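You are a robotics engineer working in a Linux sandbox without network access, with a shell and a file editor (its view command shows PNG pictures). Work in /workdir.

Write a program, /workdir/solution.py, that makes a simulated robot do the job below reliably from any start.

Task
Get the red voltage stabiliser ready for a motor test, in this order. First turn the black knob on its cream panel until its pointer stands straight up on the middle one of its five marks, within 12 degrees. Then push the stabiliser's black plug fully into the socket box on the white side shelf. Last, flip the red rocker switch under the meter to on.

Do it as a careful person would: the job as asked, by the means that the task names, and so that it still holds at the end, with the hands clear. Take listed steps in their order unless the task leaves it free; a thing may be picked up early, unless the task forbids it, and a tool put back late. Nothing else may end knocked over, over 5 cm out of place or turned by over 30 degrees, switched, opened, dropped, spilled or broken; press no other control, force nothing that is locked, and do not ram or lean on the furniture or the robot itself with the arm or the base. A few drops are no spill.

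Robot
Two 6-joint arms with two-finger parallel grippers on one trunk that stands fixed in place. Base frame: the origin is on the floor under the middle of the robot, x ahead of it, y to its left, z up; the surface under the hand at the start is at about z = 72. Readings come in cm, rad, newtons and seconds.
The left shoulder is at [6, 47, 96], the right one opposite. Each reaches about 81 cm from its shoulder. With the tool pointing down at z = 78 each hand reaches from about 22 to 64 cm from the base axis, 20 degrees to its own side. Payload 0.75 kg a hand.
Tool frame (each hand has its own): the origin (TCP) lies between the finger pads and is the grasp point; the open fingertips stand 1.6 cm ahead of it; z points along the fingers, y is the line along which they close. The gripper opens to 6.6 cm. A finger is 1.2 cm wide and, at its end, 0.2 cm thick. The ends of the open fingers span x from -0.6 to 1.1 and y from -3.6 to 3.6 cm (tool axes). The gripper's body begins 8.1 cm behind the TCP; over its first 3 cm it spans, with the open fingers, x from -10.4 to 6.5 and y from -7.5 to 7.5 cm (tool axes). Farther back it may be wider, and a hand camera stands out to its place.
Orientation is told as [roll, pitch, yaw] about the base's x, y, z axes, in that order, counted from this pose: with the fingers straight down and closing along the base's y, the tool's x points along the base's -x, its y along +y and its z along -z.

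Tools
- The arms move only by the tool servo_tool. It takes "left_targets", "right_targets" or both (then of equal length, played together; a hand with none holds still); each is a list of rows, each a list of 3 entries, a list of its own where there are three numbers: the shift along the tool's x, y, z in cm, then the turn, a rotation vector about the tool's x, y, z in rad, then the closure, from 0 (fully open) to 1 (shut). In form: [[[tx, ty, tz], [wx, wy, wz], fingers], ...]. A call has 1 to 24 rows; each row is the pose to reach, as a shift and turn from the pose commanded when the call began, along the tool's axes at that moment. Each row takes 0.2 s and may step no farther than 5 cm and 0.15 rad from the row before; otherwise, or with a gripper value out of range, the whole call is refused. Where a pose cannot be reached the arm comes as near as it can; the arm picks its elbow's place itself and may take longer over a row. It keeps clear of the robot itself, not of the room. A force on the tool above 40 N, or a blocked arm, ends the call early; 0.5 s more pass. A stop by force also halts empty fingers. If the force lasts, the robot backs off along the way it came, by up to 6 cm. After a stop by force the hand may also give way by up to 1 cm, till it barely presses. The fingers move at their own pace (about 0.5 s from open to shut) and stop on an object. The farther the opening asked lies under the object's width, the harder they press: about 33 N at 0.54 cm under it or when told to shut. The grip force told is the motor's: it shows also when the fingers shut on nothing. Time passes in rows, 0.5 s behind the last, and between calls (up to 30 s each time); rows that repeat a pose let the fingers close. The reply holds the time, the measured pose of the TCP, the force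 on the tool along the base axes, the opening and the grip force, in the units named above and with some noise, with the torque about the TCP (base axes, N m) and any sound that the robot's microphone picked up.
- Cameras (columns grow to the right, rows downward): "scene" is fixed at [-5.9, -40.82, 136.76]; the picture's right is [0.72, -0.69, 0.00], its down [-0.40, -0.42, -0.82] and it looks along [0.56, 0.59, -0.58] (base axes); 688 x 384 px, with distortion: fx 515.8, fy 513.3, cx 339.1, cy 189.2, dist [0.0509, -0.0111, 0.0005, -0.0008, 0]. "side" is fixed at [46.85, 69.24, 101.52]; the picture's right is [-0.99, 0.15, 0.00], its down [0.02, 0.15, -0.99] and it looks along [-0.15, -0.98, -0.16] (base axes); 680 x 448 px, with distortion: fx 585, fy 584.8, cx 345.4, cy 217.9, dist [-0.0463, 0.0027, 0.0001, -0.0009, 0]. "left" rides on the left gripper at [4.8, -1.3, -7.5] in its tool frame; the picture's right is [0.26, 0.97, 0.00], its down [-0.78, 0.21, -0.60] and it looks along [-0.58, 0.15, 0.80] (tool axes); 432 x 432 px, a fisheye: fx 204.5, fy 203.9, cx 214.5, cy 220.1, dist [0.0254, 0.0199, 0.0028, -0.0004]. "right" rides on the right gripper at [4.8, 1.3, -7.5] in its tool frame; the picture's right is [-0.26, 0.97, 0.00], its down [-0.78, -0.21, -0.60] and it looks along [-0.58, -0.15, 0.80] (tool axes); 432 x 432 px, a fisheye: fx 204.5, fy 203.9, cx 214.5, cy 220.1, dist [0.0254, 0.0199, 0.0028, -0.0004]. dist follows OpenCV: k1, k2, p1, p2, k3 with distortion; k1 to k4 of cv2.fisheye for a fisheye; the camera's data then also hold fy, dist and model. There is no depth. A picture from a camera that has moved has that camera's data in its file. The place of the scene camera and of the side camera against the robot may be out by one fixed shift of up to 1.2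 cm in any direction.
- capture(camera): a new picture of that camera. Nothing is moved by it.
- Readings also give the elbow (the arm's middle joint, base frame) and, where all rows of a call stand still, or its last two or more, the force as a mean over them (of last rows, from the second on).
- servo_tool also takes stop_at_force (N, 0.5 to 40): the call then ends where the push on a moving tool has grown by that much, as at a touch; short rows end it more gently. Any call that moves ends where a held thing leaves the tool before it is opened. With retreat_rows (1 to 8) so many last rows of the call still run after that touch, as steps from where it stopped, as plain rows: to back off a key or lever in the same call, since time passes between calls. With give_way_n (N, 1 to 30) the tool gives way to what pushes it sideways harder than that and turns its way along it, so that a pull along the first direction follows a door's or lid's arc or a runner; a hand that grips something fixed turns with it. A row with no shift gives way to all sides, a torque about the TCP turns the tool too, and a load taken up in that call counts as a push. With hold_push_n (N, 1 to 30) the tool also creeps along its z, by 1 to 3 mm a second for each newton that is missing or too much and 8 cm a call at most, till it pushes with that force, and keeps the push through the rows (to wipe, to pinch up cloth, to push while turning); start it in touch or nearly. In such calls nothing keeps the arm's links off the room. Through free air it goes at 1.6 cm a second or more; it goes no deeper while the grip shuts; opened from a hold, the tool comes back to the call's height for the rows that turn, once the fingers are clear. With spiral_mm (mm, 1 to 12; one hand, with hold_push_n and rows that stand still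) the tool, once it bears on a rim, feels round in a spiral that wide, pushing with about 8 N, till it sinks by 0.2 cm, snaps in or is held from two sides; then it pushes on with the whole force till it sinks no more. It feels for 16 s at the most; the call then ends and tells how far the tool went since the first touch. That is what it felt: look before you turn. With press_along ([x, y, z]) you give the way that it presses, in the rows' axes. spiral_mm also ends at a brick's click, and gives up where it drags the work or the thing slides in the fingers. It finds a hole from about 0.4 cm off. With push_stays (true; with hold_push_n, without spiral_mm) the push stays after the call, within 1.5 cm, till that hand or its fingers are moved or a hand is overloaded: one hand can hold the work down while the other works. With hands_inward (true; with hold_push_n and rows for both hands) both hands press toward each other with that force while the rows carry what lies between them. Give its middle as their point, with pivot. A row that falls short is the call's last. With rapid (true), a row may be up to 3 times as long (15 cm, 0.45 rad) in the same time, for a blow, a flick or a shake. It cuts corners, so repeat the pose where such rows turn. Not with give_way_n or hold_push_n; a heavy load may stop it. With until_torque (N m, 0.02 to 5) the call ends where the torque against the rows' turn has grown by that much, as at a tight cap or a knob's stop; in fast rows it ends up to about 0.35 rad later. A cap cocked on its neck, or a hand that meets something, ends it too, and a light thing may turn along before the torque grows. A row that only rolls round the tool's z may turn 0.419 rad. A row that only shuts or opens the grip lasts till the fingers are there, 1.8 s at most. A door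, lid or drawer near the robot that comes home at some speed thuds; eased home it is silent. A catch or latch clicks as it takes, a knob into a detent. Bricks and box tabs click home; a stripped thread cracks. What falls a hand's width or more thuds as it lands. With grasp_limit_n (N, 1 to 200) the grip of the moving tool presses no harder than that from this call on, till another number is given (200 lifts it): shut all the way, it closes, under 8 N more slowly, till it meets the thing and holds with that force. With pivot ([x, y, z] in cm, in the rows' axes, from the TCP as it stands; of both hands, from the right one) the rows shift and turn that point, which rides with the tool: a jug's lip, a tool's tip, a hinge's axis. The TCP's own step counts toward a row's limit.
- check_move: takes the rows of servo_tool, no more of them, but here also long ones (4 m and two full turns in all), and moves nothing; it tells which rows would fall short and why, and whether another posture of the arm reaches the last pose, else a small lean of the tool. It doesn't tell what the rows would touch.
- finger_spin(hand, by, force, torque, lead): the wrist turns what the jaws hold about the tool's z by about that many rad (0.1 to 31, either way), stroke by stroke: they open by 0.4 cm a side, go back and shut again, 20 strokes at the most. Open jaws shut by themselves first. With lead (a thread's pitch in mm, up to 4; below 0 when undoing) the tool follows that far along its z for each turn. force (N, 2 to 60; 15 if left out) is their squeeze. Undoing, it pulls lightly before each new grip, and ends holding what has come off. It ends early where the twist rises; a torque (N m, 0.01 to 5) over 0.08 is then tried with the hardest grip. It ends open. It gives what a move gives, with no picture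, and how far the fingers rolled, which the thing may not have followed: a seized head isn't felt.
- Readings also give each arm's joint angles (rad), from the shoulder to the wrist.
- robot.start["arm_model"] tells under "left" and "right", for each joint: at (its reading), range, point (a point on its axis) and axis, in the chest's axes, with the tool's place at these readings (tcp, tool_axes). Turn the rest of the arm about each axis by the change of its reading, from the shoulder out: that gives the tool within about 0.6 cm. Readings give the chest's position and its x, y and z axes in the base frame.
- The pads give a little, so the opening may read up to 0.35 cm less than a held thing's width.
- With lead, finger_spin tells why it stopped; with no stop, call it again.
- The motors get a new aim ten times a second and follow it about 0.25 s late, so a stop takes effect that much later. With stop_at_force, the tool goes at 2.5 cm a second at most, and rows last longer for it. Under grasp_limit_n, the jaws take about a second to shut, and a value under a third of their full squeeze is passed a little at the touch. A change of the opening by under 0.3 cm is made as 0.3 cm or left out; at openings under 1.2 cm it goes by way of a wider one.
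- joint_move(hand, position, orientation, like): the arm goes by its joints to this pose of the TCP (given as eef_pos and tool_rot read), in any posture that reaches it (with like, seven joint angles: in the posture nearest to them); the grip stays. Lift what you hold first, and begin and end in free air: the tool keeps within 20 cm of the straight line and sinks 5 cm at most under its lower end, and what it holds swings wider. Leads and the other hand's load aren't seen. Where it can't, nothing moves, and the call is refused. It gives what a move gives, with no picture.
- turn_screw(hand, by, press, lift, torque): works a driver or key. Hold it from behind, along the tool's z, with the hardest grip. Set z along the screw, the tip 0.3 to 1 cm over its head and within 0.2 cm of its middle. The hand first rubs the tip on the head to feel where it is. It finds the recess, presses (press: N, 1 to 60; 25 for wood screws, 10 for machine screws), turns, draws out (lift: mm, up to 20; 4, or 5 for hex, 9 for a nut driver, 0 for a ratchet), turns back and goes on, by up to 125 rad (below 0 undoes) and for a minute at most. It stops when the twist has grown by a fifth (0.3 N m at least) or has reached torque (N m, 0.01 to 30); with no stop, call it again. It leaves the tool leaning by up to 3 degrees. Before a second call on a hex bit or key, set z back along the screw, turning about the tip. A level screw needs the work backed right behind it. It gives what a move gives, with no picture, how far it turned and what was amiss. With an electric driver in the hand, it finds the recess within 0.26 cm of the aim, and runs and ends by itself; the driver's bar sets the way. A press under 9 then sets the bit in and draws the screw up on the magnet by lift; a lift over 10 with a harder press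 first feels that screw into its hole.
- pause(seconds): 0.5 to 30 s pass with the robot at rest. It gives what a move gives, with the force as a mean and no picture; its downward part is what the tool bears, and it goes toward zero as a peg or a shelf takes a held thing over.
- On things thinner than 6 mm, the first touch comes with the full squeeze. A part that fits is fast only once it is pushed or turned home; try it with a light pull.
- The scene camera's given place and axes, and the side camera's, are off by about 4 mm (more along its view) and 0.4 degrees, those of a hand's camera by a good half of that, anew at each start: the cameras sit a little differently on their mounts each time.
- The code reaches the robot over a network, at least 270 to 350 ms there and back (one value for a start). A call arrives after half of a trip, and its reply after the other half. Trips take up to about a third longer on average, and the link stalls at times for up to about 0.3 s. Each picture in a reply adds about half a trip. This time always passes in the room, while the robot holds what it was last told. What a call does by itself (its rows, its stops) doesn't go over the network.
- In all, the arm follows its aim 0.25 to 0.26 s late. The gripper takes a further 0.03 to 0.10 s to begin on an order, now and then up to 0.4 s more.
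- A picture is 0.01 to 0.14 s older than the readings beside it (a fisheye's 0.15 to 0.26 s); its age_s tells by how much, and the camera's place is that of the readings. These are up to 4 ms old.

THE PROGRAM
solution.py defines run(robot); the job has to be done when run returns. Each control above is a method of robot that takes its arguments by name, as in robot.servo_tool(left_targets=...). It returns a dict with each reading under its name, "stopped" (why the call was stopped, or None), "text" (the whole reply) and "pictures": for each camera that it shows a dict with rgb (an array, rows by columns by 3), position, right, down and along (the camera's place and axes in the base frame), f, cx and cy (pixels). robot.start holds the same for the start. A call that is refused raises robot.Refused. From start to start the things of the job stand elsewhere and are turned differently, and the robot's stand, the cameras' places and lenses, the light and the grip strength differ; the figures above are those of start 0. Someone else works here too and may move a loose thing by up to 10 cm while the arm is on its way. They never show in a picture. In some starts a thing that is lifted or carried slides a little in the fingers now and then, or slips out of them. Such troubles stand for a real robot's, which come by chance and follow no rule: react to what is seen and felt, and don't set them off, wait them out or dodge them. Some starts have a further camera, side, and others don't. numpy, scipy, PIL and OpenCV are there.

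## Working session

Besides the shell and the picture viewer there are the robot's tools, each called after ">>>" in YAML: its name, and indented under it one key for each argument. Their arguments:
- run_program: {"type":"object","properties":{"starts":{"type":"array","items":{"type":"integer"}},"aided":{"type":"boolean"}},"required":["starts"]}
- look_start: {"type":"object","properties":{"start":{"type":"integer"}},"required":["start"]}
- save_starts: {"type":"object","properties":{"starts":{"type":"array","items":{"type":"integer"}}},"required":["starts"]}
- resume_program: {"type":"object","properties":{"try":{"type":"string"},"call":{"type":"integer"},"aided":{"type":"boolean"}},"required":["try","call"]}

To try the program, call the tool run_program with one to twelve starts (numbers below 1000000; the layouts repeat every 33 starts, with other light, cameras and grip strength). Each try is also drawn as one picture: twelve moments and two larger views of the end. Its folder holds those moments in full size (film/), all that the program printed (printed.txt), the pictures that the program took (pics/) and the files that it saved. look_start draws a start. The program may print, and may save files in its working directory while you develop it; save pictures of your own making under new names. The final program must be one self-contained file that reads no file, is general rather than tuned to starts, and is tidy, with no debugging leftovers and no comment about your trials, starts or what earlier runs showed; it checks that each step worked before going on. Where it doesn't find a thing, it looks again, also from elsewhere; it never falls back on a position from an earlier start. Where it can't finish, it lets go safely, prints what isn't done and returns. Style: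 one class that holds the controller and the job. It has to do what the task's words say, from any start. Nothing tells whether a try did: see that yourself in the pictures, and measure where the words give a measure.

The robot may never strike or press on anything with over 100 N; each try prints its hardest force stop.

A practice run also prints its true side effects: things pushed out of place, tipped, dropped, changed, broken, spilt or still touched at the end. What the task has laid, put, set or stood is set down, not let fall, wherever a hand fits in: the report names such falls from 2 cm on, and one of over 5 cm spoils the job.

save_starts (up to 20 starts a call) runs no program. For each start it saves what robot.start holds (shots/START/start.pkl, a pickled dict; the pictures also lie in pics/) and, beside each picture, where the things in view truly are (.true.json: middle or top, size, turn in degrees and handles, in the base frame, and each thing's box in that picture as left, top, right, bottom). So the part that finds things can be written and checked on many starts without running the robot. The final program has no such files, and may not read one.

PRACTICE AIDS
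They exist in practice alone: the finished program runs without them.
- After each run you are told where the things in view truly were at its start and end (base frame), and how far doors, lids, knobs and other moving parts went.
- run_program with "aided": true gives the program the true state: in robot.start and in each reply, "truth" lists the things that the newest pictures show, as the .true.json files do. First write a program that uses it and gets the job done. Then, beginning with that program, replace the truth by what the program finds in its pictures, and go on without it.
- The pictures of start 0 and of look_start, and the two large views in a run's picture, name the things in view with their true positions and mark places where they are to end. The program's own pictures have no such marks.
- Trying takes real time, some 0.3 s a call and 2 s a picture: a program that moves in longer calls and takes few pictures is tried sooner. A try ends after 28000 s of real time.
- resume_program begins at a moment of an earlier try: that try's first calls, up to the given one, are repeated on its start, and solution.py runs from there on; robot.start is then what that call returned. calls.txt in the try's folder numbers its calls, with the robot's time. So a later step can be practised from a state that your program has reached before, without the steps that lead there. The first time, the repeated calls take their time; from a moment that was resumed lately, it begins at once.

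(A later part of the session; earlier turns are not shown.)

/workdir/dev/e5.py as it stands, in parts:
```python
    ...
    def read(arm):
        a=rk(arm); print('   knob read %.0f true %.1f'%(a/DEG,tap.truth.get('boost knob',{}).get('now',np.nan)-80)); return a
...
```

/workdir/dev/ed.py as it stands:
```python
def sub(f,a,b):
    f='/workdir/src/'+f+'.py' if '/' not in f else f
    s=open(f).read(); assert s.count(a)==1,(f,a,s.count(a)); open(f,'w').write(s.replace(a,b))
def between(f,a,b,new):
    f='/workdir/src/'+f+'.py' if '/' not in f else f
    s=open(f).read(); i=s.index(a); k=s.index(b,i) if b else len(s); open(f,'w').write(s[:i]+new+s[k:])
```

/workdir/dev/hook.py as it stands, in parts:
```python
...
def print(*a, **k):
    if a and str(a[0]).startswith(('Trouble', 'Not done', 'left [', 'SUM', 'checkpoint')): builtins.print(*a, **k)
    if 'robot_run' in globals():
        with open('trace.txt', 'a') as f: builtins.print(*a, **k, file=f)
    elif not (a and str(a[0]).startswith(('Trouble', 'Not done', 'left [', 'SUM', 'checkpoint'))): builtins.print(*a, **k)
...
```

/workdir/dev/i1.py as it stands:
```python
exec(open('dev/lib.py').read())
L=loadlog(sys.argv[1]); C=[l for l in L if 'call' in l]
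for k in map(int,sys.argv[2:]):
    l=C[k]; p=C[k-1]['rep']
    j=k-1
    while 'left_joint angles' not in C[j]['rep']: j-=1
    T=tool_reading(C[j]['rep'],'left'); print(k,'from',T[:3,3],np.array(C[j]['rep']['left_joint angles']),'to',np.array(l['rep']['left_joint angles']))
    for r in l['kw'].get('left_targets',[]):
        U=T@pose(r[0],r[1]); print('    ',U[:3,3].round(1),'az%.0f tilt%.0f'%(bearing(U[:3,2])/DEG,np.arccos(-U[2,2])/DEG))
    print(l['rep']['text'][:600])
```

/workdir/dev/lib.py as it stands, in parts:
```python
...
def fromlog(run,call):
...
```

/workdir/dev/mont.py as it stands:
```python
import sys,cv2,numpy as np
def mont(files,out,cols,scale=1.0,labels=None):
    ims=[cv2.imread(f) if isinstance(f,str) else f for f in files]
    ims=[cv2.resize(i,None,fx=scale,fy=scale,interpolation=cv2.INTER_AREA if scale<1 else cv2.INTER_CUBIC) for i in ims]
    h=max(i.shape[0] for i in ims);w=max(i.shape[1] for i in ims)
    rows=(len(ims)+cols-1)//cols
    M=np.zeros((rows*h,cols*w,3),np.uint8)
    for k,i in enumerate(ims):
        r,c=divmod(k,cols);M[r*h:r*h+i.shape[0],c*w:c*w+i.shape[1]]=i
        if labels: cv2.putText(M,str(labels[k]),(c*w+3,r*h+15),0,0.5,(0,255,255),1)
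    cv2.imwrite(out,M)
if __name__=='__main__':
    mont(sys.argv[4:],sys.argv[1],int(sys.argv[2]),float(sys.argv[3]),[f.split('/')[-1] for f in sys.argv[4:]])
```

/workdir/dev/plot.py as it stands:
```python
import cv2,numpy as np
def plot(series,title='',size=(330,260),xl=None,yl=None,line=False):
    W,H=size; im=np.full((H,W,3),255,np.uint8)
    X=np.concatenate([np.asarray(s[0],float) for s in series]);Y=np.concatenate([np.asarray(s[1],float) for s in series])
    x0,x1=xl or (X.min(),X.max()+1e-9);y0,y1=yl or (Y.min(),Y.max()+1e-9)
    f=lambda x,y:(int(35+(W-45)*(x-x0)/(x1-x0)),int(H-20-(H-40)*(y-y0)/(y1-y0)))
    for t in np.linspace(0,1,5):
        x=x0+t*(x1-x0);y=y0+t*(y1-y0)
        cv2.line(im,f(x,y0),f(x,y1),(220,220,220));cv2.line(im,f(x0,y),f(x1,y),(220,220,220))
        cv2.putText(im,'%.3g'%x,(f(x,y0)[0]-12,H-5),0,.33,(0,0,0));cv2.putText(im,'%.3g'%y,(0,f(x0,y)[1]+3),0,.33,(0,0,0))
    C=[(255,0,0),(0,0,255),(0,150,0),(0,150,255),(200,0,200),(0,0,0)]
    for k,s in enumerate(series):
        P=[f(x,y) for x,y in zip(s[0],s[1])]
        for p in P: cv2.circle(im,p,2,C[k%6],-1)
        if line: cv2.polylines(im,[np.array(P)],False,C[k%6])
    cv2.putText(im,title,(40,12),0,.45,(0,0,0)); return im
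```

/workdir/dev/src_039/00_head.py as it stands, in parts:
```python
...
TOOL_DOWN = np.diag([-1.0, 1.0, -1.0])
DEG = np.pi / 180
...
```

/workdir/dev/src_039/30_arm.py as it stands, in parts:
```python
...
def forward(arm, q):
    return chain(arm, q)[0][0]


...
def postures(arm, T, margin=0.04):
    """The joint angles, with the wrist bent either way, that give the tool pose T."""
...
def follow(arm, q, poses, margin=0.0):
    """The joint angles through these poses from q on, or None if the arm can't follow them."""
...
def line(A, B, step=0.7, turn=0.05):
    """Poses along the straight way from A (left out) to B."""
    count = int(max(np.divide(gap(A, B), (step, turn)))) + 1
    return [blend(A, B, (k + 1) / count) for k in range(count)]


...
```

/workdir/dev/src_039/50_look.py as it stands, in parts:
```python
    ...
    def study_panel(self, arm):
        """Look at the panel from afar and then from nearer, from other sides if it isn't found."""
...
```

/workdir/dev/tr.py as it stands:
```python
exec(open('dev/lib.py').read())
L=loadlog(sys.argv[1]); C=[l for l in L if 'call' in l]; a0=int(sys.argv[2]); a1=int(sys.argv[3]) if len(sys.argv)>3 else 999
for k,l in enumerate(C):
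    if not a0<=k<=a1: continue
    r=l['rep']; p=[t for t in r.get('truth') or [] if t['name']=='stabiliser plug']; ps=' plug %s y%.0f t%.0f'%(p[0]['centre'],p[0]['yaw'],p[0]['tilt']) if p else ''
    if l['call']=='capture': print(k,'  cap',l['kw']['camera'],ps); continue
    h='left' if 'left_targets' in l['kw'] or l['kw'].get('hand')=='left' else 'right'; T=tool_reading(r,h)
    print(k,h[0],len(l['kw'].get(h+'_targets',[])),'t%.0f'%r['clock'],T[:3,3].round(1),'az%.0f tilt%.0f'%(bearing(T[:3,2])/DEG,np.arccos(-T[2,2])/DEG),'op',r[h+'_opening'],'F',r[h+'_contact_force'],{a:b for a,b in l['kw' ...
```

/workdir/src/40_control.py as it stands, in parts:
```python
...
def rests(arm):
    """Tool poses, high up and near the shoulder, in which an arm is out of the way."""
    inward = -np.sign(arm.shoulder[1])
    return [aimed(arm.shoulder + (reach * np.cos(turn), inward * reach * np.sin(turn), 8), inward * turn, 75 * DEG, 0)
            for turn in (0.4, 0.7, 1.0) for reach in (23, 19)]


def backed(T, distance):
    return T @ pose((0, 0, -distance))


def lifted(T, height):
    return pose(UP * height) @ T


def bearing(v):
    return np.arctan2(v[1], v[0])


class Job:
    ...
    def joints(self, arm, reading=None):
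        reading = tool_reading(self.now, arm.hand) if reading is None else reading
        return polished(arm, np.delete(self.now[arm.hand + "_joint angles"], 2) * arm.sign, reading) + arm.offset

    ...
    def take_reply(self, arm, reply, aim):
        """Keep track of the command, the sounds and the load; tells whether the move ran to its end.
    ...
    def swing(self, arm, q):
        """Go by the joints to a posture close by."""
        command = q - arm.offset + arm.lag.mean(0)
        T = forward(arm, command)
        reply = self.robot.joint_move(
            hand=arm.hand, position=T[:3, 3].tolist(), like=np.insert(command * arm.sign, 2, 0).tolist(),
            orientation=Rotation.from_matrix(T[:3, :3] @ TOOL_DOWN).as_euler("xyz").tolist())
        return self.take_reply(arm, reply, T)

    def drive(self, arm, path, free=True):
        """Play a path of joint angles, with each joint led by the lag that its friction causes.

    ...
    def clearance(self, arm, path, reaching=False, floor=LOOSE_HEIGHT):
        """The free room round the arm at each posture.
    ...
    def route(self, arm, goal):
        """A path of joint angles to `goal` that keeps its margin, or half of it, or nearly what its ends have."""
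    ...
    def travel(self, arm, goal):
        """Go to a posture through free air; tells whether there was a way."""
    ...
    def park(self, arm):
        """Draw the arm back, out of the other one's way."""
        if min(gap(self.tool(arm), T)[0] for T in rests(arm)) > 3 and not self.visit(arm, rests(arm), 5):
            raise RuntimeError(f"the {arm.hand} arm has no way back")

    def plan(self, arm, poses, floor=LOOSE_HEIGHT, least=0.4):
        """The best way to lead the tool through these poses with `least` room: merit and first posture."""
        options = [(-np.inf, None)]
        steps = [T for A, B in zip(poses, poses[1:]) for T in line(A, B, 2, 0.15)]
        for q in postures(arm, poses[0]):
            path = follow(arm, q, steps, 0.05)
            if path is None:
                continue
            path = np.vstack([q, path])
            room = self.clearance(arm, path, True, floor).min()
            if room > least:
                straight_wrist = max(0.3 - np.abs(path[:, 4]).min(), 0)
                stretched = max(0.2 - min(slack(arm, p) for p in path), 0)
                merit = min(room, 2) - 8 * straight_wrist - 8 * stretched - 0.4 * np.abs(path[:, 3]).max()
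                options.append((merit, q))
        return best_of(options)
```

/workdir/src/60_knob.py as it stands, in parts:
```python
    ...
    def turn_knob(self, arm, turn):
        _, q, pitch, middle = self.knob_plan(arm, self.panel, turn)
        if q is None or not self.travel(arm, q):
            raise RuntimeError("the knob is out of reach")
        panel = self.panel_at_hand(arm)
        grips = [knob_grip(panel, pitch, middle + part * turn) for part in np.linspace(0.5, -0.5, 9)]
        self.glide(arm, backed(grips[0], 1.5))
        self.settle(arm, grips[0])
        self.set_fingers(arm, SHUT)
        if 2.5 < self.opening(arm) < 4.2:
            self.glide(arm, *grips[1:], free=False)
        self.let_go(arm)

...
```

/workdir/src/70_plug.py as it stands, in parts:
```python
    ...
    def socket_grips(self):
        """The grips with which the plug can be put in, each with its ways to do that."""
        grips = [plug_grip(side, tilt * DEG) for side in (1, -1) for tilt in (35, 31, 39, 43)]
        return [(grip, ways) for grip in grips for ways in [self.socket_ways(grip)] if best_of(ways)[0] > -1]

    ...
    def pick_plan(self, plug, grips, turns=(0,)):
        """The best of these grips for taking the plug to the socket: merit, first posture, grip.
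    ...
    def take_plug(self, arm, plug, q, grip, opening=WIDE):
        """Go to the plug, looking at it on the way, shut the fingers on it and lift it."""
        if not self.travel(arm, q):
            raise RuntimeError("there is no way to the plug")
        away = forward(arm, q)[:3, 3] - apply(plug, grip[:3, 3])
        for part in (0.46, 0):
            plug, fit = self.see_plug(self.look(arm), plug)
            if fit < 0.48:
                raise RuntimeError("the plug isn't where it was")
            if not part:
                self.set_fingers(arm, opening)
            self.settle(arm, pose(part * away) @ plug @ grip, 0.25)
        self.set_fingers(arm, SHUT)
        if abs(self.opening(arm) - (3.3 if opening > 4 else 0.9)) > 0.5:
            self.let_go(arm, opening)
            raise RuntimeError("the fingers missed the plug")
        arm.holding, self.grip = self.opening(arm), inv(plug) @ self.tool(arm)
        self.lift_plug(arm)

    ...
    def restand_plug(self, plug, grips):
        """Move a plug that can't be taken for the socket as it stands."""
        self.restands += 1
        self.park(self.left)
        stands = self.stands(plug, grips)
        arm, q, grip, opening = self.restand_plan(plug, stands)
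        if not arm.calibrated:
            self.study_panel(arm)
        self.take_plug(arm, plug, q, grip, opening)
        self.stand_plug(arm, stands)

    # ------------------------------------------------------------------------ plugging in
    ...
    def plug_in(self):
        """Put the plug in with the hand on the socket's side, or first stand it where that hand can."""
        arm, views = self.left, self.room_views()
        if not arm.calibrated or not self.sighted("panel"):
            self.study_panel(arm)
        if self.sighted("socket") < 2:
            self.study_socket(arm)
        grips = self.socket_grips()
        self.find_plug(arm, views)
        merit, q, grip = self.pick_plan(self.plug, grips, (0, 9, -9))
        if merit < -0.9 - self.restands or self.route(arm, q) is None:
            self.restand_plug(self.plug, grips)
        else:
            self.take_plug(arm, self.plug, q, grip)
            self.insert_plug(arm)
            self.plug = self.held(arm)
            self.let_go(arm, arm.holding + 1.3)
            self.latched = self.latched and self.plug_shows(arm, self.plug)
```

>>> run_program:
  starts: [347,380,413]

```text
start 347: the program ran to its end; ended at 573 s after 191 calls; force stops 0; side effects: none; picture: runs/042_start347/film.png
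truly, at the start (base frame, cm): boost knob middle [40.1, 12.3, 79.6], turned to 0.0 degrees (shut 0.0, open 160.0); stabiliser plug middle [28.6, 25.7, 74.0], turned 75.0 degrees; socket middle [31.0, 40.0, 72.5], turned 90.0 degrees; stabiliser switch middle [39.5, 23.9, 75.6], turned to -12.0 degrees (shut -12.0, open 12.0); insulation film square middle [40.7, -15.0, 72.0], its own corners [[42.3, -14.7, 72.0], [40.5, -13.3, 72.0], [39.1, -15.3, 72.0], [41.0, -16.6, 72.0]], 100% lying open; purple slot pick middle [47.7, 5.1, 73.0], turned -175.0 degrees; bearing cup middle [51.5, -2.2, 72.8], turned 90.0 degrees; insulation film square middle [40.7, -18.6, 72.0], its own corners [[42.4, -18.8, 72.0], [40.9, -16.9, 72.0], [39.1, -18.4, 72.0], [40.5, -20.2, 72.0]], 100% lying open; insulation film square middle [44.5, -15.8, 72.0], its own corners [[45.8, -16.8, 72.0], [45.6, -14.6, 72.0], [43.2, -14.7, 72.0], [43.4, -17.0, 72.0]], 100% lying open; stabiliser cord middle [42.9, 32.4, 71.8]; insulation film square middle [44.5, -19.4, 72.0], its own corners [[45.4, -20.8, 72.0], [45.9, -18.5, 72.0], [43.6, -18.0, 72.0], [43.1, -20.2, 72.0]], 100% lying open; wooden tool handle middle [54.7, 3.6, 73.3], turned -168.0 degrees; insulation film square middle [40.7, -22.2, 72.0], its own corners [[42.2, -22.8, 72.0], [41.4, -20.7, 72.0], [39.2, -21.5, 72.0], [40.0, -23.7, 72.0]], 100% lying open; voltage stabiliser middle [55.1, 17.9, 80.6], turned 95.0 degrees; insulation film square middle [44.5, -23.0, 72.0], its own corners [[45.0, -24.6, 72.0], [46.1, -22.6, 72.0], [44.0, -21.4, 72.0], [42.9, -23.4, 72.0]], 100% lying open; ball bearing middle [42.3, -27.3, 72.5], turned 90.0 degrees
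truly, at the end (base frame, cm): boost knob middle [40.1, 12.3, 79.6], turned to 80.0 degrees (shut 0.0, open 160.0); stabiliser plug middle [31.9, 40.0, 73.9], turned 89.0 degrees; socket middle [31.0, 40.0, 72.5], turned 90.0 degrees; stabiliser switch middle [39.5, 23.9, 75.8], turned to 12.0 degrees (shut -12.0, open 12.0); voltmeter needle middle [39.5, 21.2, 82.7], turned to 64.6 degrees (shut 0.0, open 90.0); stabiliser cord middle [42.9, 34.0, 75.8]; fibre slot wedge middle [40.8, -36.1, 72.1], turned 104.0 degrees; shallow liner tin middle [43.5, -44.0, 73.1], turned 90.0 degrees; ball bearing middle [43.5, -31.5, 72.5], turned 90.0 degrees; fibre slot wedge middle [44.6, -36.1, 72.1], turned 88.0 degrees; ball bearing middle [42.3, -27.3, 72.5], turned 90.0 degrees; fibre slot wedge middle [46.5, -36.5, 72.1], turned 80.0 degrees; insulation film square middle [40.7, -22.2, 72.0], its own corners [[42.2, -22.8, 72.0], [41.4, -20.7, 72.0], [39.2, -21.5, 72.0], [40.0, -23.7, 72.0]], 100% lying open; insulation film square middle [44.5, -23.0, 72.0], its own corners [[45.0, -24.6, 72.0], [46.1, -22.6, 72.0], [44.0, -21.4, 72.0], [42.9, -23.4, 72.0]], 100% lying open; insulation film square middle [40.7, -18.6, 72.0], its own corners [[42.4, -18.8, 72.0], [40.9, -16.9, 72.0], [39.1, -18.4, 72.0], [40.5, -20.2, 72.0]], 100% lying open; wiping rag middle [43.4, -57.7, 72.3], its own corners [[49.5, -64.0, 72.3], [48.4, -51.2, 72.3], [37.7, -51.5, 72.4], [38.7, -64.4, 72.3]], 100% lying open
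truly, parts that move: boost knob turns from 0 (shut) to 160 (open) degrees: 0 at the start, 0 to 80 on the way, 80 at the end; stabiliser switch turns from -12 (shut) to 12 (open) degrees: -12 at the start, -12 to 12 on the way, 12 at the end; voltmeter needle turns from 0 (shut) to 90 (open) degrees: -0 at the start, -0 to 65.1 on the way, 64.6 at the end; lighter button slides from 0 (shut) to 4 (open) mm: -0 at the start, -0 to -0 on the way, -0 at the end
Trouble: it found no way there; nothing moved
SUM {'turn_knob': 2, 'find_plug': 4, 'confirm_plug': 6, 'restand_plug': 2, 'take_plug': 4, 'push_plug': 1, 'press_rocker': 1}

start 380: the program ran to its end; ended at 454 s after 171 calls; force stops 0; side effects: none; picture: runs/042_start380/film.png
truly, at the start (base frame, cm): boost knob middle [40.1, 12.3, 79.6], turned to 0.0 degrees (shut 0.0, open 160.0); stabiliser plug middle [28.6, 25.6, 74.0], turned 75.0 degrees; socket middle [31.0, 40.0, 72.5], turned 90.0 degrees; stabiliser switch middle [39.5, 23.9, 75.6], turned to -12.0 degrees (shut -12.0, open 12.0); wiping rag middle [43.4, -57.7, 72.3], its own corners [[49.5, -64.1, 72.3], [48.4, -51.2, 72.3], [37.6, -51.5, 72.4], [38.7, -64.4, 72.3]], 100% lying open; shallow liner tin middle [43.5, -44.0, 73.1], turned 90.0 degrees; fan rotor middle [52.6, -50.5, 74.3], turned -180.0 degrees; rewound round stator middle [57.0, -57.0, 73.8], turned 90.0 degrees; steel varnish cup middle [43.5, -73.0, 75.1], turned 90.0 degrees; fibre slot wedge middle [42.7, -36.5, 72.1], turned 96.0 degrees; fibre slot wedge middle [40.8, -36.1, 72.1], turned 104.0 degrees; fibre slot wedge middle [44.6, -36.1, 72.1], turned 88.0 degrees; fibre slot wedge middle [46.5, -36.5, 72.1], turned 80.0 degrees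; motor shell middle [58.0, -71.0, 73.4], turned 90.0 degrees; ball bearing middle [43.5, -31.5, 72.5], turned 90.0 degrees; open varnish tin middle [43.5, -84.0, 76.3], turned 90.0 degrees
truly, at the end (base frame, cm): boost knob middle [40.1, 12.3, 79.6], turned to 80.0 degrees (shut 0.0, open 160.0); stabiliser plug middle [30.1, 40.0, 73.9], turned -89.0 degrees; socket middle [31.0, 40.0, 72.5], turned 90.0 degrees; stabiliser switch middle [39.5, 23.9, 75.8], turned to 12.0 degrees (shut -12.0, open 12.0); voltmeter needle middle [39.5, 21.2, 82.7], turned to 64.6 degrees (shut 0.0, open 90.0); fibre slot wedge middle [40.8, -36.1, 72.1], turned 104.0 degrees; shallow liner tin middle [43.5, -44.0, 73.1], turned 90.0 degrees; stabiliser cord middle [37.0, 40.9, 71.6]; ball bearing middle [43.5, -31.5, 72.5], turned 90.0 degrees; ball bearing middle [42.3, -27.3, 72.5], turned 90.0 degrees; insulation film square middle [40.7, -22.2, 72.0], its own corners [[42.2, -22.8, 72.0], [41.4, -20.7, 72.0], [39.2, -21.6, 72.0], [40.0, -23.7, 72.0]], 100% lying open; insulation film square middle [44.5, -23.0, 72.0], its own corners [[45.0, -24.6, 72.0], [46.1, -22.6, 72.0], [44.0, -21.4, 72.0], [42.9, -23.4, 72.0]], 100% lying open; insulation film square middle [40.7, -18.6, 72.0], its own corners [[42.4, -18.8, 72.0], [40.9, -17.0, 72.0], [39.0, -18.4, 72.0], [40.5, -20.2, 72.0]], 100% lying open; wiping rag middle [43.4, -57.7, 72.3], its own corners [[49.5, -64.1, 72.3], [48.4, -51.2, 72.3], [37.6, -51.5, 72.4], [38.7, -64.4, 72.3]], 100% lying open; insulation film square middle [44.5, -19.4, 72.0], its own corners [[45.4, -20.8, 72.0], [45.9, -18.5, 72.0], [43.6, -18.0, 72.0], [43.1, -20.2, 72.0]], 100% lying open; voltage stabiliser middle [55.1, 17.9, 80.6], turned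 95.0 degrees
truly, parts that move: boost knob turns from 0 (shut) to 160 (open) degrees: 0 at the start, 0 to 80 on the way, 80 at the end; stabiliser switch turns from -12 (shut) to 12 (open) degrees: -12 at the start, -12 to 12 on the way, 12 at the end; lighter button slides from 0 (shut) to 4 (open) mm: -0 at the start, -0 to -0 on the way, -0 at the end; voltmeter needle turns from 0 (shut) to 90 (open) degrees: -0 at the start, -0 to 66.3 on the way, 64.6 at the end
Trouble: the plug has slipped out of the fingers
SUM {'turn_knob': 2, 'find_plug': 3, 'confirm_plug': 3, 'restand_plug': 1, 'take_plug': 3, 'push_plug': 2, 'press_rocker': 1}

start 413: the program ran to its end; ended at 232 s after 97 calls; force stops 0; side effects: none; picture: runs/042_start413/film.png
truly, at the start (base frame, cm): boost knob middle [40.1, 12.3, 79.6], turned to 0.0 degrees (shut 0.0, open 160.0); stabiliser plug middle [28.6, 25.6, 74.0], turned 75.0 degrees; socket middle [31.0, 40.0, 72.5], turned 90.0 degrees; stabiliser switch middle [39.5, 23.9, 75.6], turned to -12.0 degrees (shut -12.0, open 12.0); purple slot pick middle [47.7, 5.1, 73.0], turned -175.0 degrees; insulation film square middle [40.7, -15.0, 72.0], its own corners [[42.3, -14.7, 72.0], [40.4, -13.4, 72.0], [39.1, -15.3, 72.0], [41.0, -16.6, 72.0]], 100% lying open; bearing cup middle [51.5, -2.2, 72.8], turned 90.0 degrees; insulation film square middle [44.5, -15.8, 72.0], its own corners [[45.8, -16.9, 72.0], [45.6, -14.6, 72.0], [43.2, -14.7, 72.0], [43.4, -17.0, 72.0]], 100% lying open; insulation film square middle [40.7, -18.6, 72.0], its own corners [[42.4, -18.8, 72.0], [40.9, -17.0, 72.0], [39.0, -18.4, 72.0], [40.5, -20.2, 72.0]], 100% lying open; voltage stabiliser middle [55.1,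 17.8, 80.6], turned 95.0 degrees; wooden tool handle middle [54.7, 3.6, 73.3], turned -169.0 degrees; insulation film square middle [44.5, -19.4, 72.0], its own corners [[45.4, -20.8, 72.0], [45.9, -18.5, 72.0], [43.6, -18.0, 72.0], [43.1, -20.2, 72.0]], 100% lying open; insulation film square middle [40.7, -22.2, 72.0], its own corners [[42.2, -22.8, 72.0], [41.4, -20.7, 72.0], [39.2, -21.6, 72.0], [40.0, -23.7, 72.0]], 100% lying open; insulation film square middle [44.5, -23.0, 72.0], its own corners [[45.0, -24.6, 72.0], [46.1, -22.6, 72.0], [44.0, -21.4, 72.0], [42.9, -23.4, 72.0]], 100% lying open; stabiliser cord middle [42.9, 32.4, 71.8]; ball bearing middle [42.3, -27.3, 72.5], turned 90.0 degrees
truly, at the end (base frame, cm): boost knob middle [40.1, 12.3, 79.6], turned to 80.0 degrees (shut 0.0, open 160.0); stabiliser plug middle [30.1, 40.0, 73.9], turned -88.0 degrees; socket middle [31.0, 40.0, 72.5], turned 90.0 degrees; stabiliser switch middle [39.5, 23.9, 75.8], turned to 12.0 degrees (shut -12.0, open 12.0); voltmeter needle middle [39.5, 21.2, 82.7], turned to 64.6 degrees (shut 0.0, open 90.0); fibre slot wedge middle [40.8, -36.1, 72.1], turned 104.0 degrees; stabiliser cord middle [38.5, 39.2, 72.8]; fibre slot wedge middle [42.7, -36.5, 72.1], turned 96.0 degrees; shallow liner tin middle [43.5, -44.0, 73.1], turned 90.0 degrees; ball bearing middle [43.5, -31.5, 72.5], turned 90.0 degrees; fibre slot wedge middle [44.6, -36.1, 72.1], turned 88.0 degrees; ball bearing middle [42.3, -27.3, 72.5], turned 90.0 degrees; fibre slot wedge middle [46.5, -36.5, 72.1], turned 80.0 degrees; insulation film square middle [40.7, -22.2, 72.0], its own corners [[42.2, -22.8, 72.0], [41.4, -20.7, 72.0], [39.2, -21.6, 72.0], [40.0, -23.7, 72.0]], 100% lying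 open; insulation film square middle [44.5, -23.0, 72.0], its own corners [[45.0, -24.6, 72.0], [46.1, -22.6, 72.0], [44.0, -21.4, 72.0], [42.9, -23.4, 72.0]], 100% lying open; insulation film square middle [40.7, -18.6, 72.0], its own corners [[42.4, -18.8, 72.0], [40.9, -17.0, 72.0], [39.0, -18.4, 72.0], [40.5, -20.2, 72.0]], 100% lying open
truly, parts that move: boost knob turns from 0 (shut) to 160 (open) degrees: 0 at the start, 0 to 80.7 on the way, 80 at the end; stabiliser switch turns from -12 (shut) to 12 (open) degrees: -12 at the start, -12 to 12 on the way, 12 at the end; lighter button slides from 0 (shut) to 4 (open) mm: -0 at the start, -0 to -0 on the way, -0 at the end; voltmeter needle turns from 0 (shut) to 90 (open) degrees: -0 at the start, -0 to 64.6 on the way, 64.6 at the end
SUM {'turn_knob': 2, 'find_plug': 1, 'confirm_plug': 1, 'restand_plug': 0, 'take_plug': 1, 'push_plug': 1, 'press_rocker': 1}
```

```bash
cd /workdir && for r in 347 380; do grep -v "fit#" runs/042_start$r/trace.txt | tr '\n' ';'; echo; done; python dev/tr.py 042_start347 36 150 | grep -v cap | cut -c1-110
```

```text
> survey call 0;> set_knob call 2;> turn_knob left 0.73 call 7;> turn_knob left 0.7 call 17;> plug_in call 28;> find_plug left call 34;> confirm_plug left call 36;> restand_plug call 40;> take_plug left 6.6 call 43;> stand_plug left call 51;> plug_in call 57;> find_plug left call 59;> confirm_plug left call 61;> restand_plug call 65;> take_plug left 6.6 call 68;> stand_plug left call 79;> plug_in call 87;> find_plug left call 89;> confirm_plug left call 93;> confirm_plug left call 95;> confirm_plug left call 103;> take_plug left call 107;Trouble: it found no way there; nothing moved;> stand_plug left call 117;> survey call 125;> plug_in call 125;> find_plug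 left call 127;> confirm_plug left call 129;> take_plug left call 133;> push_plug left call 152;> switch_on call 168;> press_rocker left call 173;offsets [ 0.  -0.1 -0.1 -2.8 -1.3  0. ] [ 0.  0. -0.  0.  0.  0.];SUM {'turn_knob': 2, 'find_plug': 4, 'confirm_plug': 6, 'restand_plug': 2, 'take_plug': 4, 'push_plug': 1, 'press_rocker': 1};
> survey call 0;> set_knob call 2;> turn_knob left 0.72 call 7;> turn_knob left 0.28 call 17;> plug_in call 28;> find_plug left call 36;> confirm_plug left call 39;> restand_plug call 43;> take_plug left 6.6 call 46;> stand_plug left call 54;> plug_in call 60;> find_plug left call 62;> confirm_plug left call 64;> take_plug left call 68;   [call 79 servo_tool stopped: stopped in row 7 (left hand): the held thing left the tool; the commanded pose is now the measured one];Trouble: the plug has slipped out of the fingers;> survey call 84;> plug_in call 84;> find_plug left call 86;> confirm_plug left call 88;> take_plug left call 92;> push_plug left call 106;> clear_face left 1.5 call 131;> push_plug left call 131;> switch_on call 147;> press_rocker left call 152;offsets [-0.   0.1 -0.4 -2.7 -1.3 -0.2] [ 0. -0. -0. -0. -0.  0.];SUM {'turn_knob': 2, 'find_plug': 3, 'confirm_plug': 3, 'restand_plug': 1, 'take_plug': 3, 'push_plug': 2, 'press_rocker': 1};
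37 l 4 t97 [28.4 30.7 83.6] az-31 tilt25 op 6.6 F [0.1, -3.9, 6.7]   
38 l 0 t99 [31.  29.8 82.7] az-42 tilt33 op 6.6 F [-1.1, -4.4, 2.5] {'hand': 'left', 'position': [30.988367469
39 l 6 t101 [26.5 29.6 79.7] az-78 tilt33 op 6.6 F [1.7, -3.9, 1.9]   
41 l 6 t112 [33.4 31.  83. ] az-44 tilt34 op 6.6 F [1.9, 3.6, -3.7]   
42 l 0 t114 [38.2 33.5 89. ] az-14 tilt39 op 6.6 F [0.9, 4.3, -5.4] {'hand': 'left', 'position': [38.732134298
43 l 14 t118 [ 23.9  33.1 103.6] az-27 tilt13 op 6.6 F [2.0, 0.7, -9.5]   
44 l 11 t140 [28.  25.6 80.8] az-9 tilt13 op 6.6 F [2.8, -2.3, 6.5]   
46 l 7 t143 [28.2 25.8 77.5] az-7 tilt12 op 6.6 F [-7.1, 7.7, 5.9]   
47 l 3 t145 [28.3 25.7 77.6] az-9 tilt12 op 6.6 F [4.9, -7.5, -8.9]   
49 l 5 t148 [28.4 25.8 75.7] az-12 tilt14 op 6.6 F [2.9, -2.7, 5.6]   
50 l 4 t149 [28.4 25.8 75.6] az-12 tilt14 op 3.28 F [2.1, -0.5, 5.4]   
51 l 7 t152 [28.4 25.7 78.8] az-12 tilt13 op 3.28 F [-1.6, 2.2, -11.5]   
52 l 7 t154 [31.5 21.2 78.1] az-28 tilt11 op 3.28 F [-10.2, 10.5, 2.5]   
53 l 6 t156 [31.3 21.1 75.8] az-29 tilt11 op 3.28 F [2.1, -2.9, 6.2]   
54 l 3 t158 [31.4 21.2 75.7] az-29 tilt11 op 3.28 F [4.7, -3.2, -1.9]   
55 l 4 t159 [31.4 21.2 75.7] az-29 tilt11 op 6.6 F [1.6, -0.9, -2.8]   
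56 l 8 t162 [30.6 21.8 79.6] az-28 tilt11 op 6.6 F [8.8, -7.5, -7.3]   
57 l 12 t165 [ 24.   33.1 103.3] az-27 tilt13 op 6.6 F [0.8, -3.4, -9.5]   
60 l 11 t172 [28.9 23.6 83.1] az-43 tilt19 op 6.6 F [3.4, -1.3, 7.8]   
62 l 4 t196 [32.3 25.4 82.8] az-34 tilt27 op 6.6 F [1.8, -3.9, 6.4]   
63 l 0 t198 [33.2 25.8 82.4] az-45 tilt34 op 6.6 F [0.5, -3.7, 2.1] {'hand': 'left', 'position': [33.083129293
64 l 5 t199 [28.  26.6 80. ] az-74 tilt33 op 6.6 F [1.4, -3.2, 3.9]   
66 l 9 t211 [35.9 30.1 89.7] az-36 tilt42 op 6.6 F [0.9, 2.9, -0.5]   
67 l 0 t212 [39.  32.3 93.8] az-19 tilt48 op 6.6 F [1.0, 3.3, -3.0] {'hand': 'left', 'position': [39.424381142
68 l 16 t216 [ 23.8  33.3 103.4] az-27 tilt13 op 6.6 F [0.2, 1.0, -10.0]   
69 l 13 t236 [26.2 15.1 89.2] az-65 tilt39 op 6.6 F [3.7, 0.0, 2.1]   
70 l 0 t237 [28.6 17.6 84.8] az-44 tilt38 op 6.6 F [4.4, -0.1, 0.8] {'hand': 'left', 'position': [28.634394713
71 l 4 t239 [29.2 21.8 80.8] az-23 tilt35 op 6.6 F [3.6, -1.9, 4.7]   
73 l 7 t242 [28.6 22.3 77.9] az-16 tilt40 op 6.6 F [2.7, -2.0, 6.1]   
75 l 5 t245 [28.6 22.6 75.6] az-16 tilt37 op 6.6 F [-5.8, 6.0, 6.2]   
76 l 3 t247 [28.6 22.  76.1] az-17 tilt38 op 6.6 F [-1.5, 3.9, -7.8]   
77 l 3 t248 [28.6 22.3 75.7] az-16 tilt37 op 6.6 F [-0.6, 0.0, 6.4]   
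78 l 4 t250 [28.7 22.4 75.7] az-16 tilt37 op 3.28 F [-1.3, 0.5, 4.3]   
79 l 6 t252 [28.8 22.3 78.4] az-16 tilt37 op 3.28 F [3.1, -9.5, -12.0]   
80 l 6 t255 [25.5 15.8 78.9] az-51 tilt32 op 3.38 F [-2.2, -2.0, -6.5]   
81 l 0 t257 [23.8 16.3 78.9] az-60 tilt21 op 3.38 F [-2.7, 2.6, -11.0] {'hand': 'left', 'position': [24.426649
82 l 9 t259 [32.9 20.  78.5] az-4 tilt26 op 3.36 F [-9.2, 5.6, 7.1]   
83 l 6 t261 [33.1 20.1 76.1] az-4 tilt26 op 3.32 F [-0.9, -2.6, 7.8]   
84 l 3 t263 [33.1 20.1 76.2] az-4 tilt26 op 3.32 F [-2.3, 2.8, 1.1]   
85 l 4 t265 [33.1 20.  76.2] az-4 tilt26 op 6.6 F [-1.5, -1.6, 0.2]   
86 l 8 t267 [31.5 20.3 79.8] az-4 tilt27 op 6.6 F [7.4, -9.2, -8.9]   
87 l 14 t271 [ 24.   33.3 103.4] az-27 tilt13 op 6.6 F [0.2, -2.6, -9.0]   
90 l 10 t278 [29.3 25.  87.1] az-42 tilt30 op 6.6 F [2.9, -0.6, 8.0]   
91 l 0 t279 [28.5 24.2 83.1] az-46 tilt37 op 6.6 F [3.5, -2.0, 6.8] {'hand': 'left', 'position': [28.465920924
92 l 3 t280 [27.6 24.5 81.4] az-47 tilt39 op 6.6 F [3.6, -2.1, 8.3]   
94 l 10 t301 [29.5 25.7 79.1] az-80 tilt33 op 6.6 F [-10.4, 2.1, 4.3]   
96 l 12 t308 [33.6 25.2 83.3] az-47 tilt34 op 6.6 F [-8.1, 8.9, 2.8]   
97 l 0 t310 [34.4 26.2 82.8] az-23 tilt28 op 6.6 F [-7.7, 10.1, 2.6] {'hand': 'left', 'position': [34.82618699
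98 l 12 t313 [35.1 27.8 80.4] az37 tilt27 op 6.6 F [2.9, -5.2, 4.9]   
100 l 12 t320 [28.5 30.3 83.4] az-33 tilt26 op 6.6 F [9.0, -7.6, -5.1]   
101 l 0 t321 [29.  31.2 83.9] az-35 tilt38 op 6.6 F [9.5, -6.0, -7.3] {'hand': 'left', 'position': [29.1564989
102 l 3 t322 [30.  30.5 81.7] az-35 tilt39 op 6.6 F [-7.7, 4.4, 7.5]   
104 l 4 t344 [30.9 31.1 81.2] az-32 tilt34 op 6.6 F [-9.4, 5.7, 3.1]   
105 l 0 t345 [30.9 30.1 81.4] az-43 tilt21 op 6.6 F [-11.0, 4.6, 1.6] {'hand': 'left', 'position': [31.3796163
106 l 9 t348 [30.  23.2 79.6] az-90 tilt24 op 6.6 F [-7.0, 5.8, 5.5]   
108 l 24 t357 [29.8 24.6 81.6] az-95 tilt23 op 6.6 F [-7.2, 5.3, 5.4]   
109 l 20 t362 [29.5 24.  79.5] az-100 tilt23 op 6.6 F [-6.3, 4.8, 5.8]   
111 l 7 t365 [28.8 23.1 77. ] az-100 tilt29 op 6.6 F [1.6, -2.3, 4.2]   
113 l 6 t369 [28.8 22.2 75.2] az-101 tilt31 op 6.6 F [-7.9, 12.4, 18.7]   
114 l 4 t370 [28.7 22.  75. ] az-101 tilt31 op 3.38 F [-8.0, 5.3, 7.0]   
115 l 8 t373 [28.8 22.2 78.3] az-100 tilt31 op 3.32 F [9.1, -5.1, -11.4]   
117 l 15 t379 [28.5 29.3 79.5] az-51 tilt22 op 3.34 F [10.3, -5.9, -6.6]   
118 l 24 t399 [27.5 21.8 78.5] az-123 tilt19 op 3.34 F [-8.8, 8.9, 3.7]   
119 l 24 t404 [28.8 22.2 77.9] az155 tilt22 op 3.36 F [-7.9, 8.6, 3.0]   
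120 l 6 t406 [29.  22.1 75.8] az155 tilt21 op 3.36 F [1.3, 0.1, 4.4]   
121 l 3 t408 [28.9 22.1 75.8] az155 tilt21 op 3.36 F [0.2, 2.4, -2.7]   
122 l 4 t410 [28.9 22.  75.8] az156 tilt21 op 6.56 F [2.2, -2.0, -1.8]   
123 l 8 t412 [30.  21.9 79.3] az156 tilt21 op 6.56 F [-2.6, 2.6, -10.2]   
124 l 24 t420 [ 24.7  32.  102.5] az-30 tilt10 op 6.56 F [8.7, -8.3, 4.5]   
125 l 4 t422 [ 23.9  33.2 103.5] az-28 tilt13 op 6.56 F [6.6, -6.9, 3.8]   
128 l 11 t429 [26.8 24.3 83.2] az-45 tilt18 op 6.56 F [3.1, -3.1, 7.3]   
130 l 3 t447 [28.6 25.6 82.5] az-38 tilt22 op 6.56 F [1.5, -2.8, 7.8]   
131 l 0 t448 [30.  27.2 81.2] az-52 tilt33 op 6.56 F [1.7, -3.8, 5.1] {'hand': 'left', 'position': [29.9066736
132 l 3 t450 [27.8 27.7 80.1] az-62 tilt33 op 6.56 F [1.1, -5.0, 4.3]   
134 l 10 t456 [33.3 31.1 85.8] az-37 tilt37 op 6.56 F [-6.5, 5.8, 1.5]   
135 l 0 t458 [37.8 33.4 87.6] az-16 tilt37 op 6.56 F [-10.0, 5.9, 0.6] {'hand': 'left', 'position': [38.201016
136 l 24 t464 [29.2 24.4 80.6] az-142 tilt20 op 6.56 F [4.1, -1.4, 5.7]   
137 l 1 t465 [29.2 24.4 80.6] az-143 tilt20 op 6.56 F [2.9, -0.7, 7.2]   
139 l 6 t468 [29.5 24.2 77.8] az-140 tilt25 op 6.56 F [-10.6, 5.3, 5.1]   
140 l 3 t469 [29.4 24.2 77.9] az-139 tilt25 op 6.56 F [9.5, -6.7, -9.9]   
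142 l 6 t472 [29.1 24.2 75.7] az-138 tilt22 op 6.56 F [4.9, -1.0, 5.2]   
143 l 4 t474 [29.1 24.2 75.6] az-138 tilt22 op 3.28 F [0.3, 1.3, 4.1]   
144 l 7 t477 [29.  24.3 78.6] az-139 tilt22 op 3.28 F [7.5, -5.0, -9.4]   
146 l 14 t482 [29.3 27.4 81.1] az-51 tilt25 op 3.3 F [9.2, -8.1, -5.0]   
147 l 0 t483 [29.5 32.  82.3] az-25 tilt31 op 3.3 F [9.4, -7.7, -3.7] {'hand': 'left', 'position': [29.7501266
148 l 10 t486 [31.1 38.8 79.5] az-2 tilt38 op 3.28 F [-7.5, 3.7, 5.8]   
149 l 4 t487 [31.1 38.8 78.6] az-2 tilt38 op 3.28 F [-5.8, 3.4, 8.5]   
```

```bash
cd /workdir && python dev/tr.py 042_start380 36 110 | cut -c1-140
```

```text
36   cap left 
37 l 0 t93 [25.6 30.6 82.3] az-46 tilt24 op 6.59 F [-1.5, -1.9, -7.3] {'hand': 'left', 'position': [26.09356744321409, 30.064270475007724, 8
38 l 6 t95 [24.6 29.8 84.3] az-41 tilt18 op 6.59 F [3.9, 0.7, -8.6]   
39   cap left 
40 l 4 t100 [28.  30.6 83.4] az-31 tilt25 op 6.59 F [-0.7, -2.7, 7.2]   
41 l 0 t102 [30.7 29.7 82.4] az-45 tilt33 op 6.59 F [-0.1, -3.9, 2.6] {'hand': 'left', 'position': [30.633782129855682, 29.751902930910013, 
42 l 5 t104 [26.6 29.2 79.8] az-75 tilt33 op 6.59 F [1.6, -3.7, 4.2]   
43   cap left 
44 l 6 t115 [33.7 30.7 83.5] az-41 tilt34 op 6.59 F [0.9, 3.8, -4.6]   
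45 l 0 t116 [37.1 32.8 87.8] az-18 tilt37 op 6.59 F [1.2, 3.4, -4.2] {'hand': 'left', 'position': [37.64171751430457, 32.53603168501216, 89.
46 l 14 t120 [ 23.6  33.  103.4] az-31 tilt13 op 6.59 F [1.6, 0.7, -9.8]   
47 l 11 t143 [27.8 25.6 80.6] az-9 tilt12 op 6.59 F [2.8, -2.6, 6.0]   
48   cap left 
49 l 7 t147 [28.2 25.9 77.6] az-8 tilt15 op 6.59 F [2.6, -3.4, 4.9]   
50 l 3 t148 [28.3 25.8 77.7] az-9 tilt15 op 6.59 F [-2.2, 1.5, -9.5]   
51   cap left 
52 l 5 t152 [28.5 25.4 75.6] az-14 tilt20 op 6.59 F [2.5, -1.4, 0.4]   
53 l 4 t154 [28.4 25.4 75.6] az-15 tilt20 op 3.29 F [1.2, -2.3, 3.5]   
54 l 7 t156 [28.1 25.5 78.6] az-15 tilt20 op 3.29 F [0.2, 1.1, -8.9]   
55 l 7 t158 [31.1 21.1 78.2] az-31 tilt11 op 3.29 F [-9.4, 10.2, 3.1]   
56 l 6 t160 [31.2 20.9 75.7] az-30 tilt11 op 3.29 F [-6.6, 9.9, 6.6]   
57 l 3 t162 [31.1 20.9 75.7] az-30 tilt11 op 3.29 F [-2.6, 2.8, -2.3]   
58 l 4 t164 [31.1 20.9 75.7] az-30 tilt11 op 6.59 F [3.4, -1.8, -2.4]   
59 l 8 t166 [30.5 21.6 79.4] az-30 tilt11 op 6.59 F [7.6, -6.5, -9.3]   
60 l 12 t170 [ 23.9  33.  103.5] az-29 tilt13 op 6.59 F [0.2, -2.2, -9.1]   
61   cap scene 
62   cap side 
63 l 11 t176 [28.6 23.7 83.2] az-43 tilt18 op 6.59 F [2.9, -1.6, 7.8]   
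64   cap left 
65 l 4 t200 [31.7 25.4 82.5] az-34 tilt25 op 6.59 F [1.6, -4.6, 6.4]   
66 l 0 t201 [32.1 25.8 81.6] az-51 tilt34 op 6.59 F [0.3, -4.0, 4.2] {'hand': 'left', 'position': [32.01187660285563, 25.839422020304085, 81
67 l 4 t203 [28.4 26.3 79.8] az-71 tilt33 op 6.59 F [2.2, -3.7, 3.3]   
68   cap left 
69 l 10 t215 [35.9 29.6 86.3] az-41 tilt38 op 6.59 F [-6.0, 6.1, -0.6]   
70 l 0 t216 [41.9 31.8 89.8] az-16 tilt42 op 6.59 F [-8.1, 7.4, 0.3] {'hand': 'left', 'position': [42.29264608939252, 31.566780560637667, 90
71 l 24 t222 [33.7 26.4 96.1] az173 tilt7 op 6.59 F [-11.8, 9.1, -4.2]   
72 l 12 t226 [28.9 22.9 80.8] az-168 tilt18 op 6.59 F [4.7, -2.3, 5.7]   
73   cap left 
74 l 7 t229 [28.8 23.2 78. ] az-169 tilt27 op 6.59 F [-10.2, 6.5, 3.9]   
75 l 3 t231 [28.8 23.5 77.9] az-169 tilt27 op 6.59 F [-1.0, 0.4, 3.9]   
76   cap left 
77 l 5 t234 [28.7 23.4 76. ] az-162 tilt25 op 6.59 F [4.4, -2.9, 4.5]   
78 l 4 t236 [28.7 23.4 75.9] az-162 tilt25 op 3.29 F [3.1, -0.3, 6.1]   
79 l 7 t239 [28.7 23.5 78.8] az-162 tilt25 op 0.0 F [0.2, 1.4, 1.4]   stopped in row 7 (left hand): the held thing left the tool; the comman
80 l 3 t240 [28.7 23.5 78.8] az-162 tilt25 op 0.0 F [-3.9, 2.3, -7.5]   
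81 l 4 t243 [28.7 23.4 78.8] az-162 tilt25 op 6.56 F [-1.2, 0.3, -6.9]   
82 l 8 t245 [30.4 24.1 82.7] az-161 tilt24 op 6.56 F [-2.8, 0.3, -9.0]   
83 l 24 t251 [ 24.2  32.5 103.3] az-34 tilt12 op 6.56 F [9.0, -5.6, 5.4]   
84 l 3 t253 [ 23.8  33.1 103.9] az-29 tilt13 op 6.56 F [9.3, -4.6, 4.0]   
85   cap scene 
86   cap side 
87 l 11 t259 [26.9 25.1 83.9] az-44 tilt20 op 6.56 F [2.6, 0.0, 6.7]   
88   cap left 
89 l 4 t280 [30.5 26.  83.1] az-35 tilt26 op 6.56 F [1.6, -3.8, 6.9]   
90 l 0 t282 [32.4 25.7 81.6] az-46 tilt32 op 6.56 F [-1.3, -2.1, 2.8] {'hand': 'left', 'position': [32.38976245802442, 25.72258371928213, 81
91 l 5 t284 [28.6 25.8 78.6] az-75 tilt33 op 6.56 F [2.8, -3.8, 4.6]   
92   cap left 
93 l 21 t292 [29.9 22.5 79.9] az-131 tilt25 op 6.56 F [-10.2, 7.2, 3.6]   
94   cap left 
95 l 6 t296 [29.4 22.9 77.7] az-132 tilt23 op 6.56 F [2.0, 0.6, 5.9]   
96   cap left 
97 l 6 t299 [29.5 22.7 75.6] az-132 tilt23 op 6.56 F [-2.6, 2.7, 4.3]   
98 l 4 t301 [29.5 22.7 75.6] az-132 tilt23 op 3.29 F [-6.0, 4.5, 3.3]   
99 l 7 t304 [29.4 22.8 78.2] az-132 tilt23 op 3.29 F [9.0, -5.4, -9.7]   
100   cap left 
101 l 24 t312 [34.6 31.  86.1] az-26 tilt49 op 3.29 F [8.9, -7.7, -8.9]   
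102 l 20 t317 [31.2 39.1 79.6] az-3 tilt31 op 3.29 F [-8.1, 4.9, 6.4]   
103 l 4 t319 [31.1 39.  78.7] az-3 tilt30 op 3.29 F [-3.6, 1.3, 4.1]   
104   cap left 
105 l 4 t322 [31.2 38.9 77.9] az-1 tilt29 op 3.29 F [-7.3, 6.6, 5.8]   
106   cap left 
107 l 4 t326 [31.1 38.9 77.3] az-2 tilt29 op 3.29 F [4.8, -1.4, 4.6]   
108 l 3 t328 [31.  39.  77.3] az-1 tilt29 op 3.29 F [5.0, -2.5, -0.4]   
109 l 4 t329 [30.8 39.  76.2] az-1 tilt29 op 3.29 F [-1.5, -1.1, 9.0]   
110 l 3 t331 [30.8 38.9 75.6] az-2 tilt29 op 3.29 F [-6.9, 2.3, 12.1]   
```

```bash
cd /workdir && cat > dev/i8.py <<'EOF'
exec(open('dev/lib.py').read())
j=fromlog(sys.argv[1],int(sys.argv[2])); a=j.left; q0=j.joints(a); print(j.plug[:3,3],bearing(j.plug[:3,0])/DEG,q0,j.clearance(a,q0),a.offset)
m,q,g=j.pick_plan(j.plug,j.socket_grips(),(0,9,-9)); T=forward(a,q)
print(m,q,j.clearance(a,q))
for b,u in [(0, 0), (5, 0), (3, 5), (0, 10), (6, 12),(0,5)]:
    T=forward(a,q0); p=follow(a,q0,line(T,lifted(backed(T,b),u+.01),2),0.03); print(b,u,None if p is None else (p[-1].round(2),j.clearance(a,p).round(1)))
for R in rests(a):
    for r in postures(a,R):
        p=j.route(a,r); print(r.round(1),None if p is None else len(p))
EOF
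python dev/i8.py 042_start347 40
```

```text
[28.04 25.11 74.54] 73.4422356688625 [-0.35  0.14  2.68  1.52 -0.5  -0.61] [1.84] [ 0.   -0.   -0.   -0.05 -0.02  0.  ]
0.41499226614777573 [-0.67  0.48  1.9  -0.19  1.24  2.87] [1.78]
0 0 (array([-0.35,  0.13,  2.68,  1.52, -0.5 , -0.62]), array([1.8]))
5 0 (array([-0.22, -0.1 ,  2.71,  1.96, -0.59, -0.99]), array([2.6, 3. , 3.6]))
3 5 (array([-0.28, -0.23,  2.65,  2.17, -0.65, -1.3 ]), array([2.9, 3.8, 4.4, 4.3]))
0 10 (array([-0.35, -0.29,  2.59,  2.28, -0.68, -1.51]), array([2.9, 3.7, 4.6, 5.1, 5.1, 5.1]))
6 12 (array([-0.19, -0.52,  2.48,  2.48, -1.02, -1.68]), array([2.9, 3.9, 4.5, 4.3, 4.2, 4. , 3.9, 3.8, 3.7]))
0 5 (array([-0.35, -0.1 ,  2.65,  1.97, -0.55, -1.14]), array([2.9, 3.7, 4.6]))
[-0.4 -0.6  2.2  0.   1.3 -0. ] 29
[-0.4 -0.8  2.3  0.   1.4 -0. ] 36
[-0.7 -0.6  2.2 -0.   1.3  0. ] 19
[-0.7 -0.8  2.3  0.   1.4 -0. ] 20
[-1.  -0.6  2.2 -0.   1.3 -0. ] 18
[-1.  -0.8  2.3  0.   1.4 -0. ] 19
```

```bash
cd /workdir && python - <<'EOF'
exec(open('dev/ed.py').read())
sub('40_control','''    def plan(self''','''    def approach(self, arm, goal):
        """Take an empty hand to a posture, drawing the arm back first if need be; tells whether it got there."""
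        if goal is None:
            return False
        if self.travel(arm, goal):
            return True
        self.park(arm)
        return self.travel(arm, goal)

    def plan(self''')
sub('40_control','''        reply = self.robot.joint_move(
            hand=arm.hand, position=T[:3, 3].tolist(), like=np.insert(command * arm.sign, 2, 0).tolist(),
            orientation=Rotation.from_matrix(T[:3, :3] @ TOOL_DOWN).as_euler("xyz").tolist())
        return self.take_reply(arm, reply, T)''','''        try:
            reply = self.robot.joint_move(
                hand=arm.hand, position=T[:3, 3].tolist(), like=np.insert(command * arm.sign, 2, 0).tolist(),
                orientation=Rotation.from_matrix(T[:3, :3] @ TOOL_DOWN).as_euler("xyz").tolist())
        except self.robot.Refused:
            return False
        return self.take_reply(arm, reply, T)''')
sub('60_knob','q is None or not self.travel(arm, q)','not self.approach(arm, q)')
sub('80_switch','q is None or not self.travel(arm, q)','not self.approach(arm, q)')
sub('70_plug','''        """Go to the plug, looking at it on the way, shut the fingers on it and lift it."""
        if not self.travel(arm, q):
            raise RuntimeError("there is no way to the plug")
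''','''        """From the posture q, close in on the plug, looking at it on the way; then grip and lift it."""
''')
sub('70_plug','''            self.study_panel(arm)
        self.take_plug(arm, plug, q, grip, opening)''','''            self.study_panel(arm)
        if not self.approach(arm, q):
            raise RuntimeError("there is no way to the plug")
        self.take_plug(arm, plug, q, grip, opening)''')
sub('70_plug','self.route(arm, q) is None:','not self.approach(arm, q):')
EOF
python dev/i1.py 042_start347 117 | head -20; grep -n "refus" -i runs/042_start347/calls.txt | head; sed -n 112,122p runs/042_start347/calls.txt | cut -c1-400
```

```text
117 from [28.76 22.16 78.32] [0.54 0.33 0.   2.35 1.14 0.55 2.22] to [0.59 0.1  0.   2.61 1.02 0.13 1.03]
     [28.8 22.6 78.2] az-97 tilt29
     [28.7 23.1 78.2] az-94 tilt28
     [28.7 23.7 78.2] az-91 tilt27
     [28.7 24.2 78.3] az-88 tilt26
     [28.7 24.8 78.3] az-85 tilt25
     [28.6 25.3 78.4] az-81 tilt24
     [28.6 25.9 78.5] az-77 tilt23
     [28.6 26.5 78.6] az-73 tilt23
     [28.6 27.  78.7] az-68 tilt22
     [28.5 27.6 78.8] az-64 tilt22
     [28.5 28.2 78.9] az-59 tilt22
     [28.5 28.8 79.1] az-54 tilt22
     [28.5 29.4 79.2] az-50 tilt22
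     [28.5 29.4 79.2] az-50 tilt22
     [28.5 29.4 79.2] az-50 tilt22
clock: 378.8
left_eef_pos: [28.48, 29.34, 79.53]
left_tool_rot: [-0.281, 0.262, 1.41]
left_contact_force: [10.3, -5.9, -6.6]
112 365.7 s capture
113 368.6 s servo_tool
114 370.5 s servo_tool
115 372.9 s servo_tool
116 373.3 s capture
117 378.8 s servo_tool
118 398.6 s servo_tool
119 404.3 s servo_tool
120 406.3 s servo_tool
121 407.7 s servo_tool
122 409.7 s servo_tool
```

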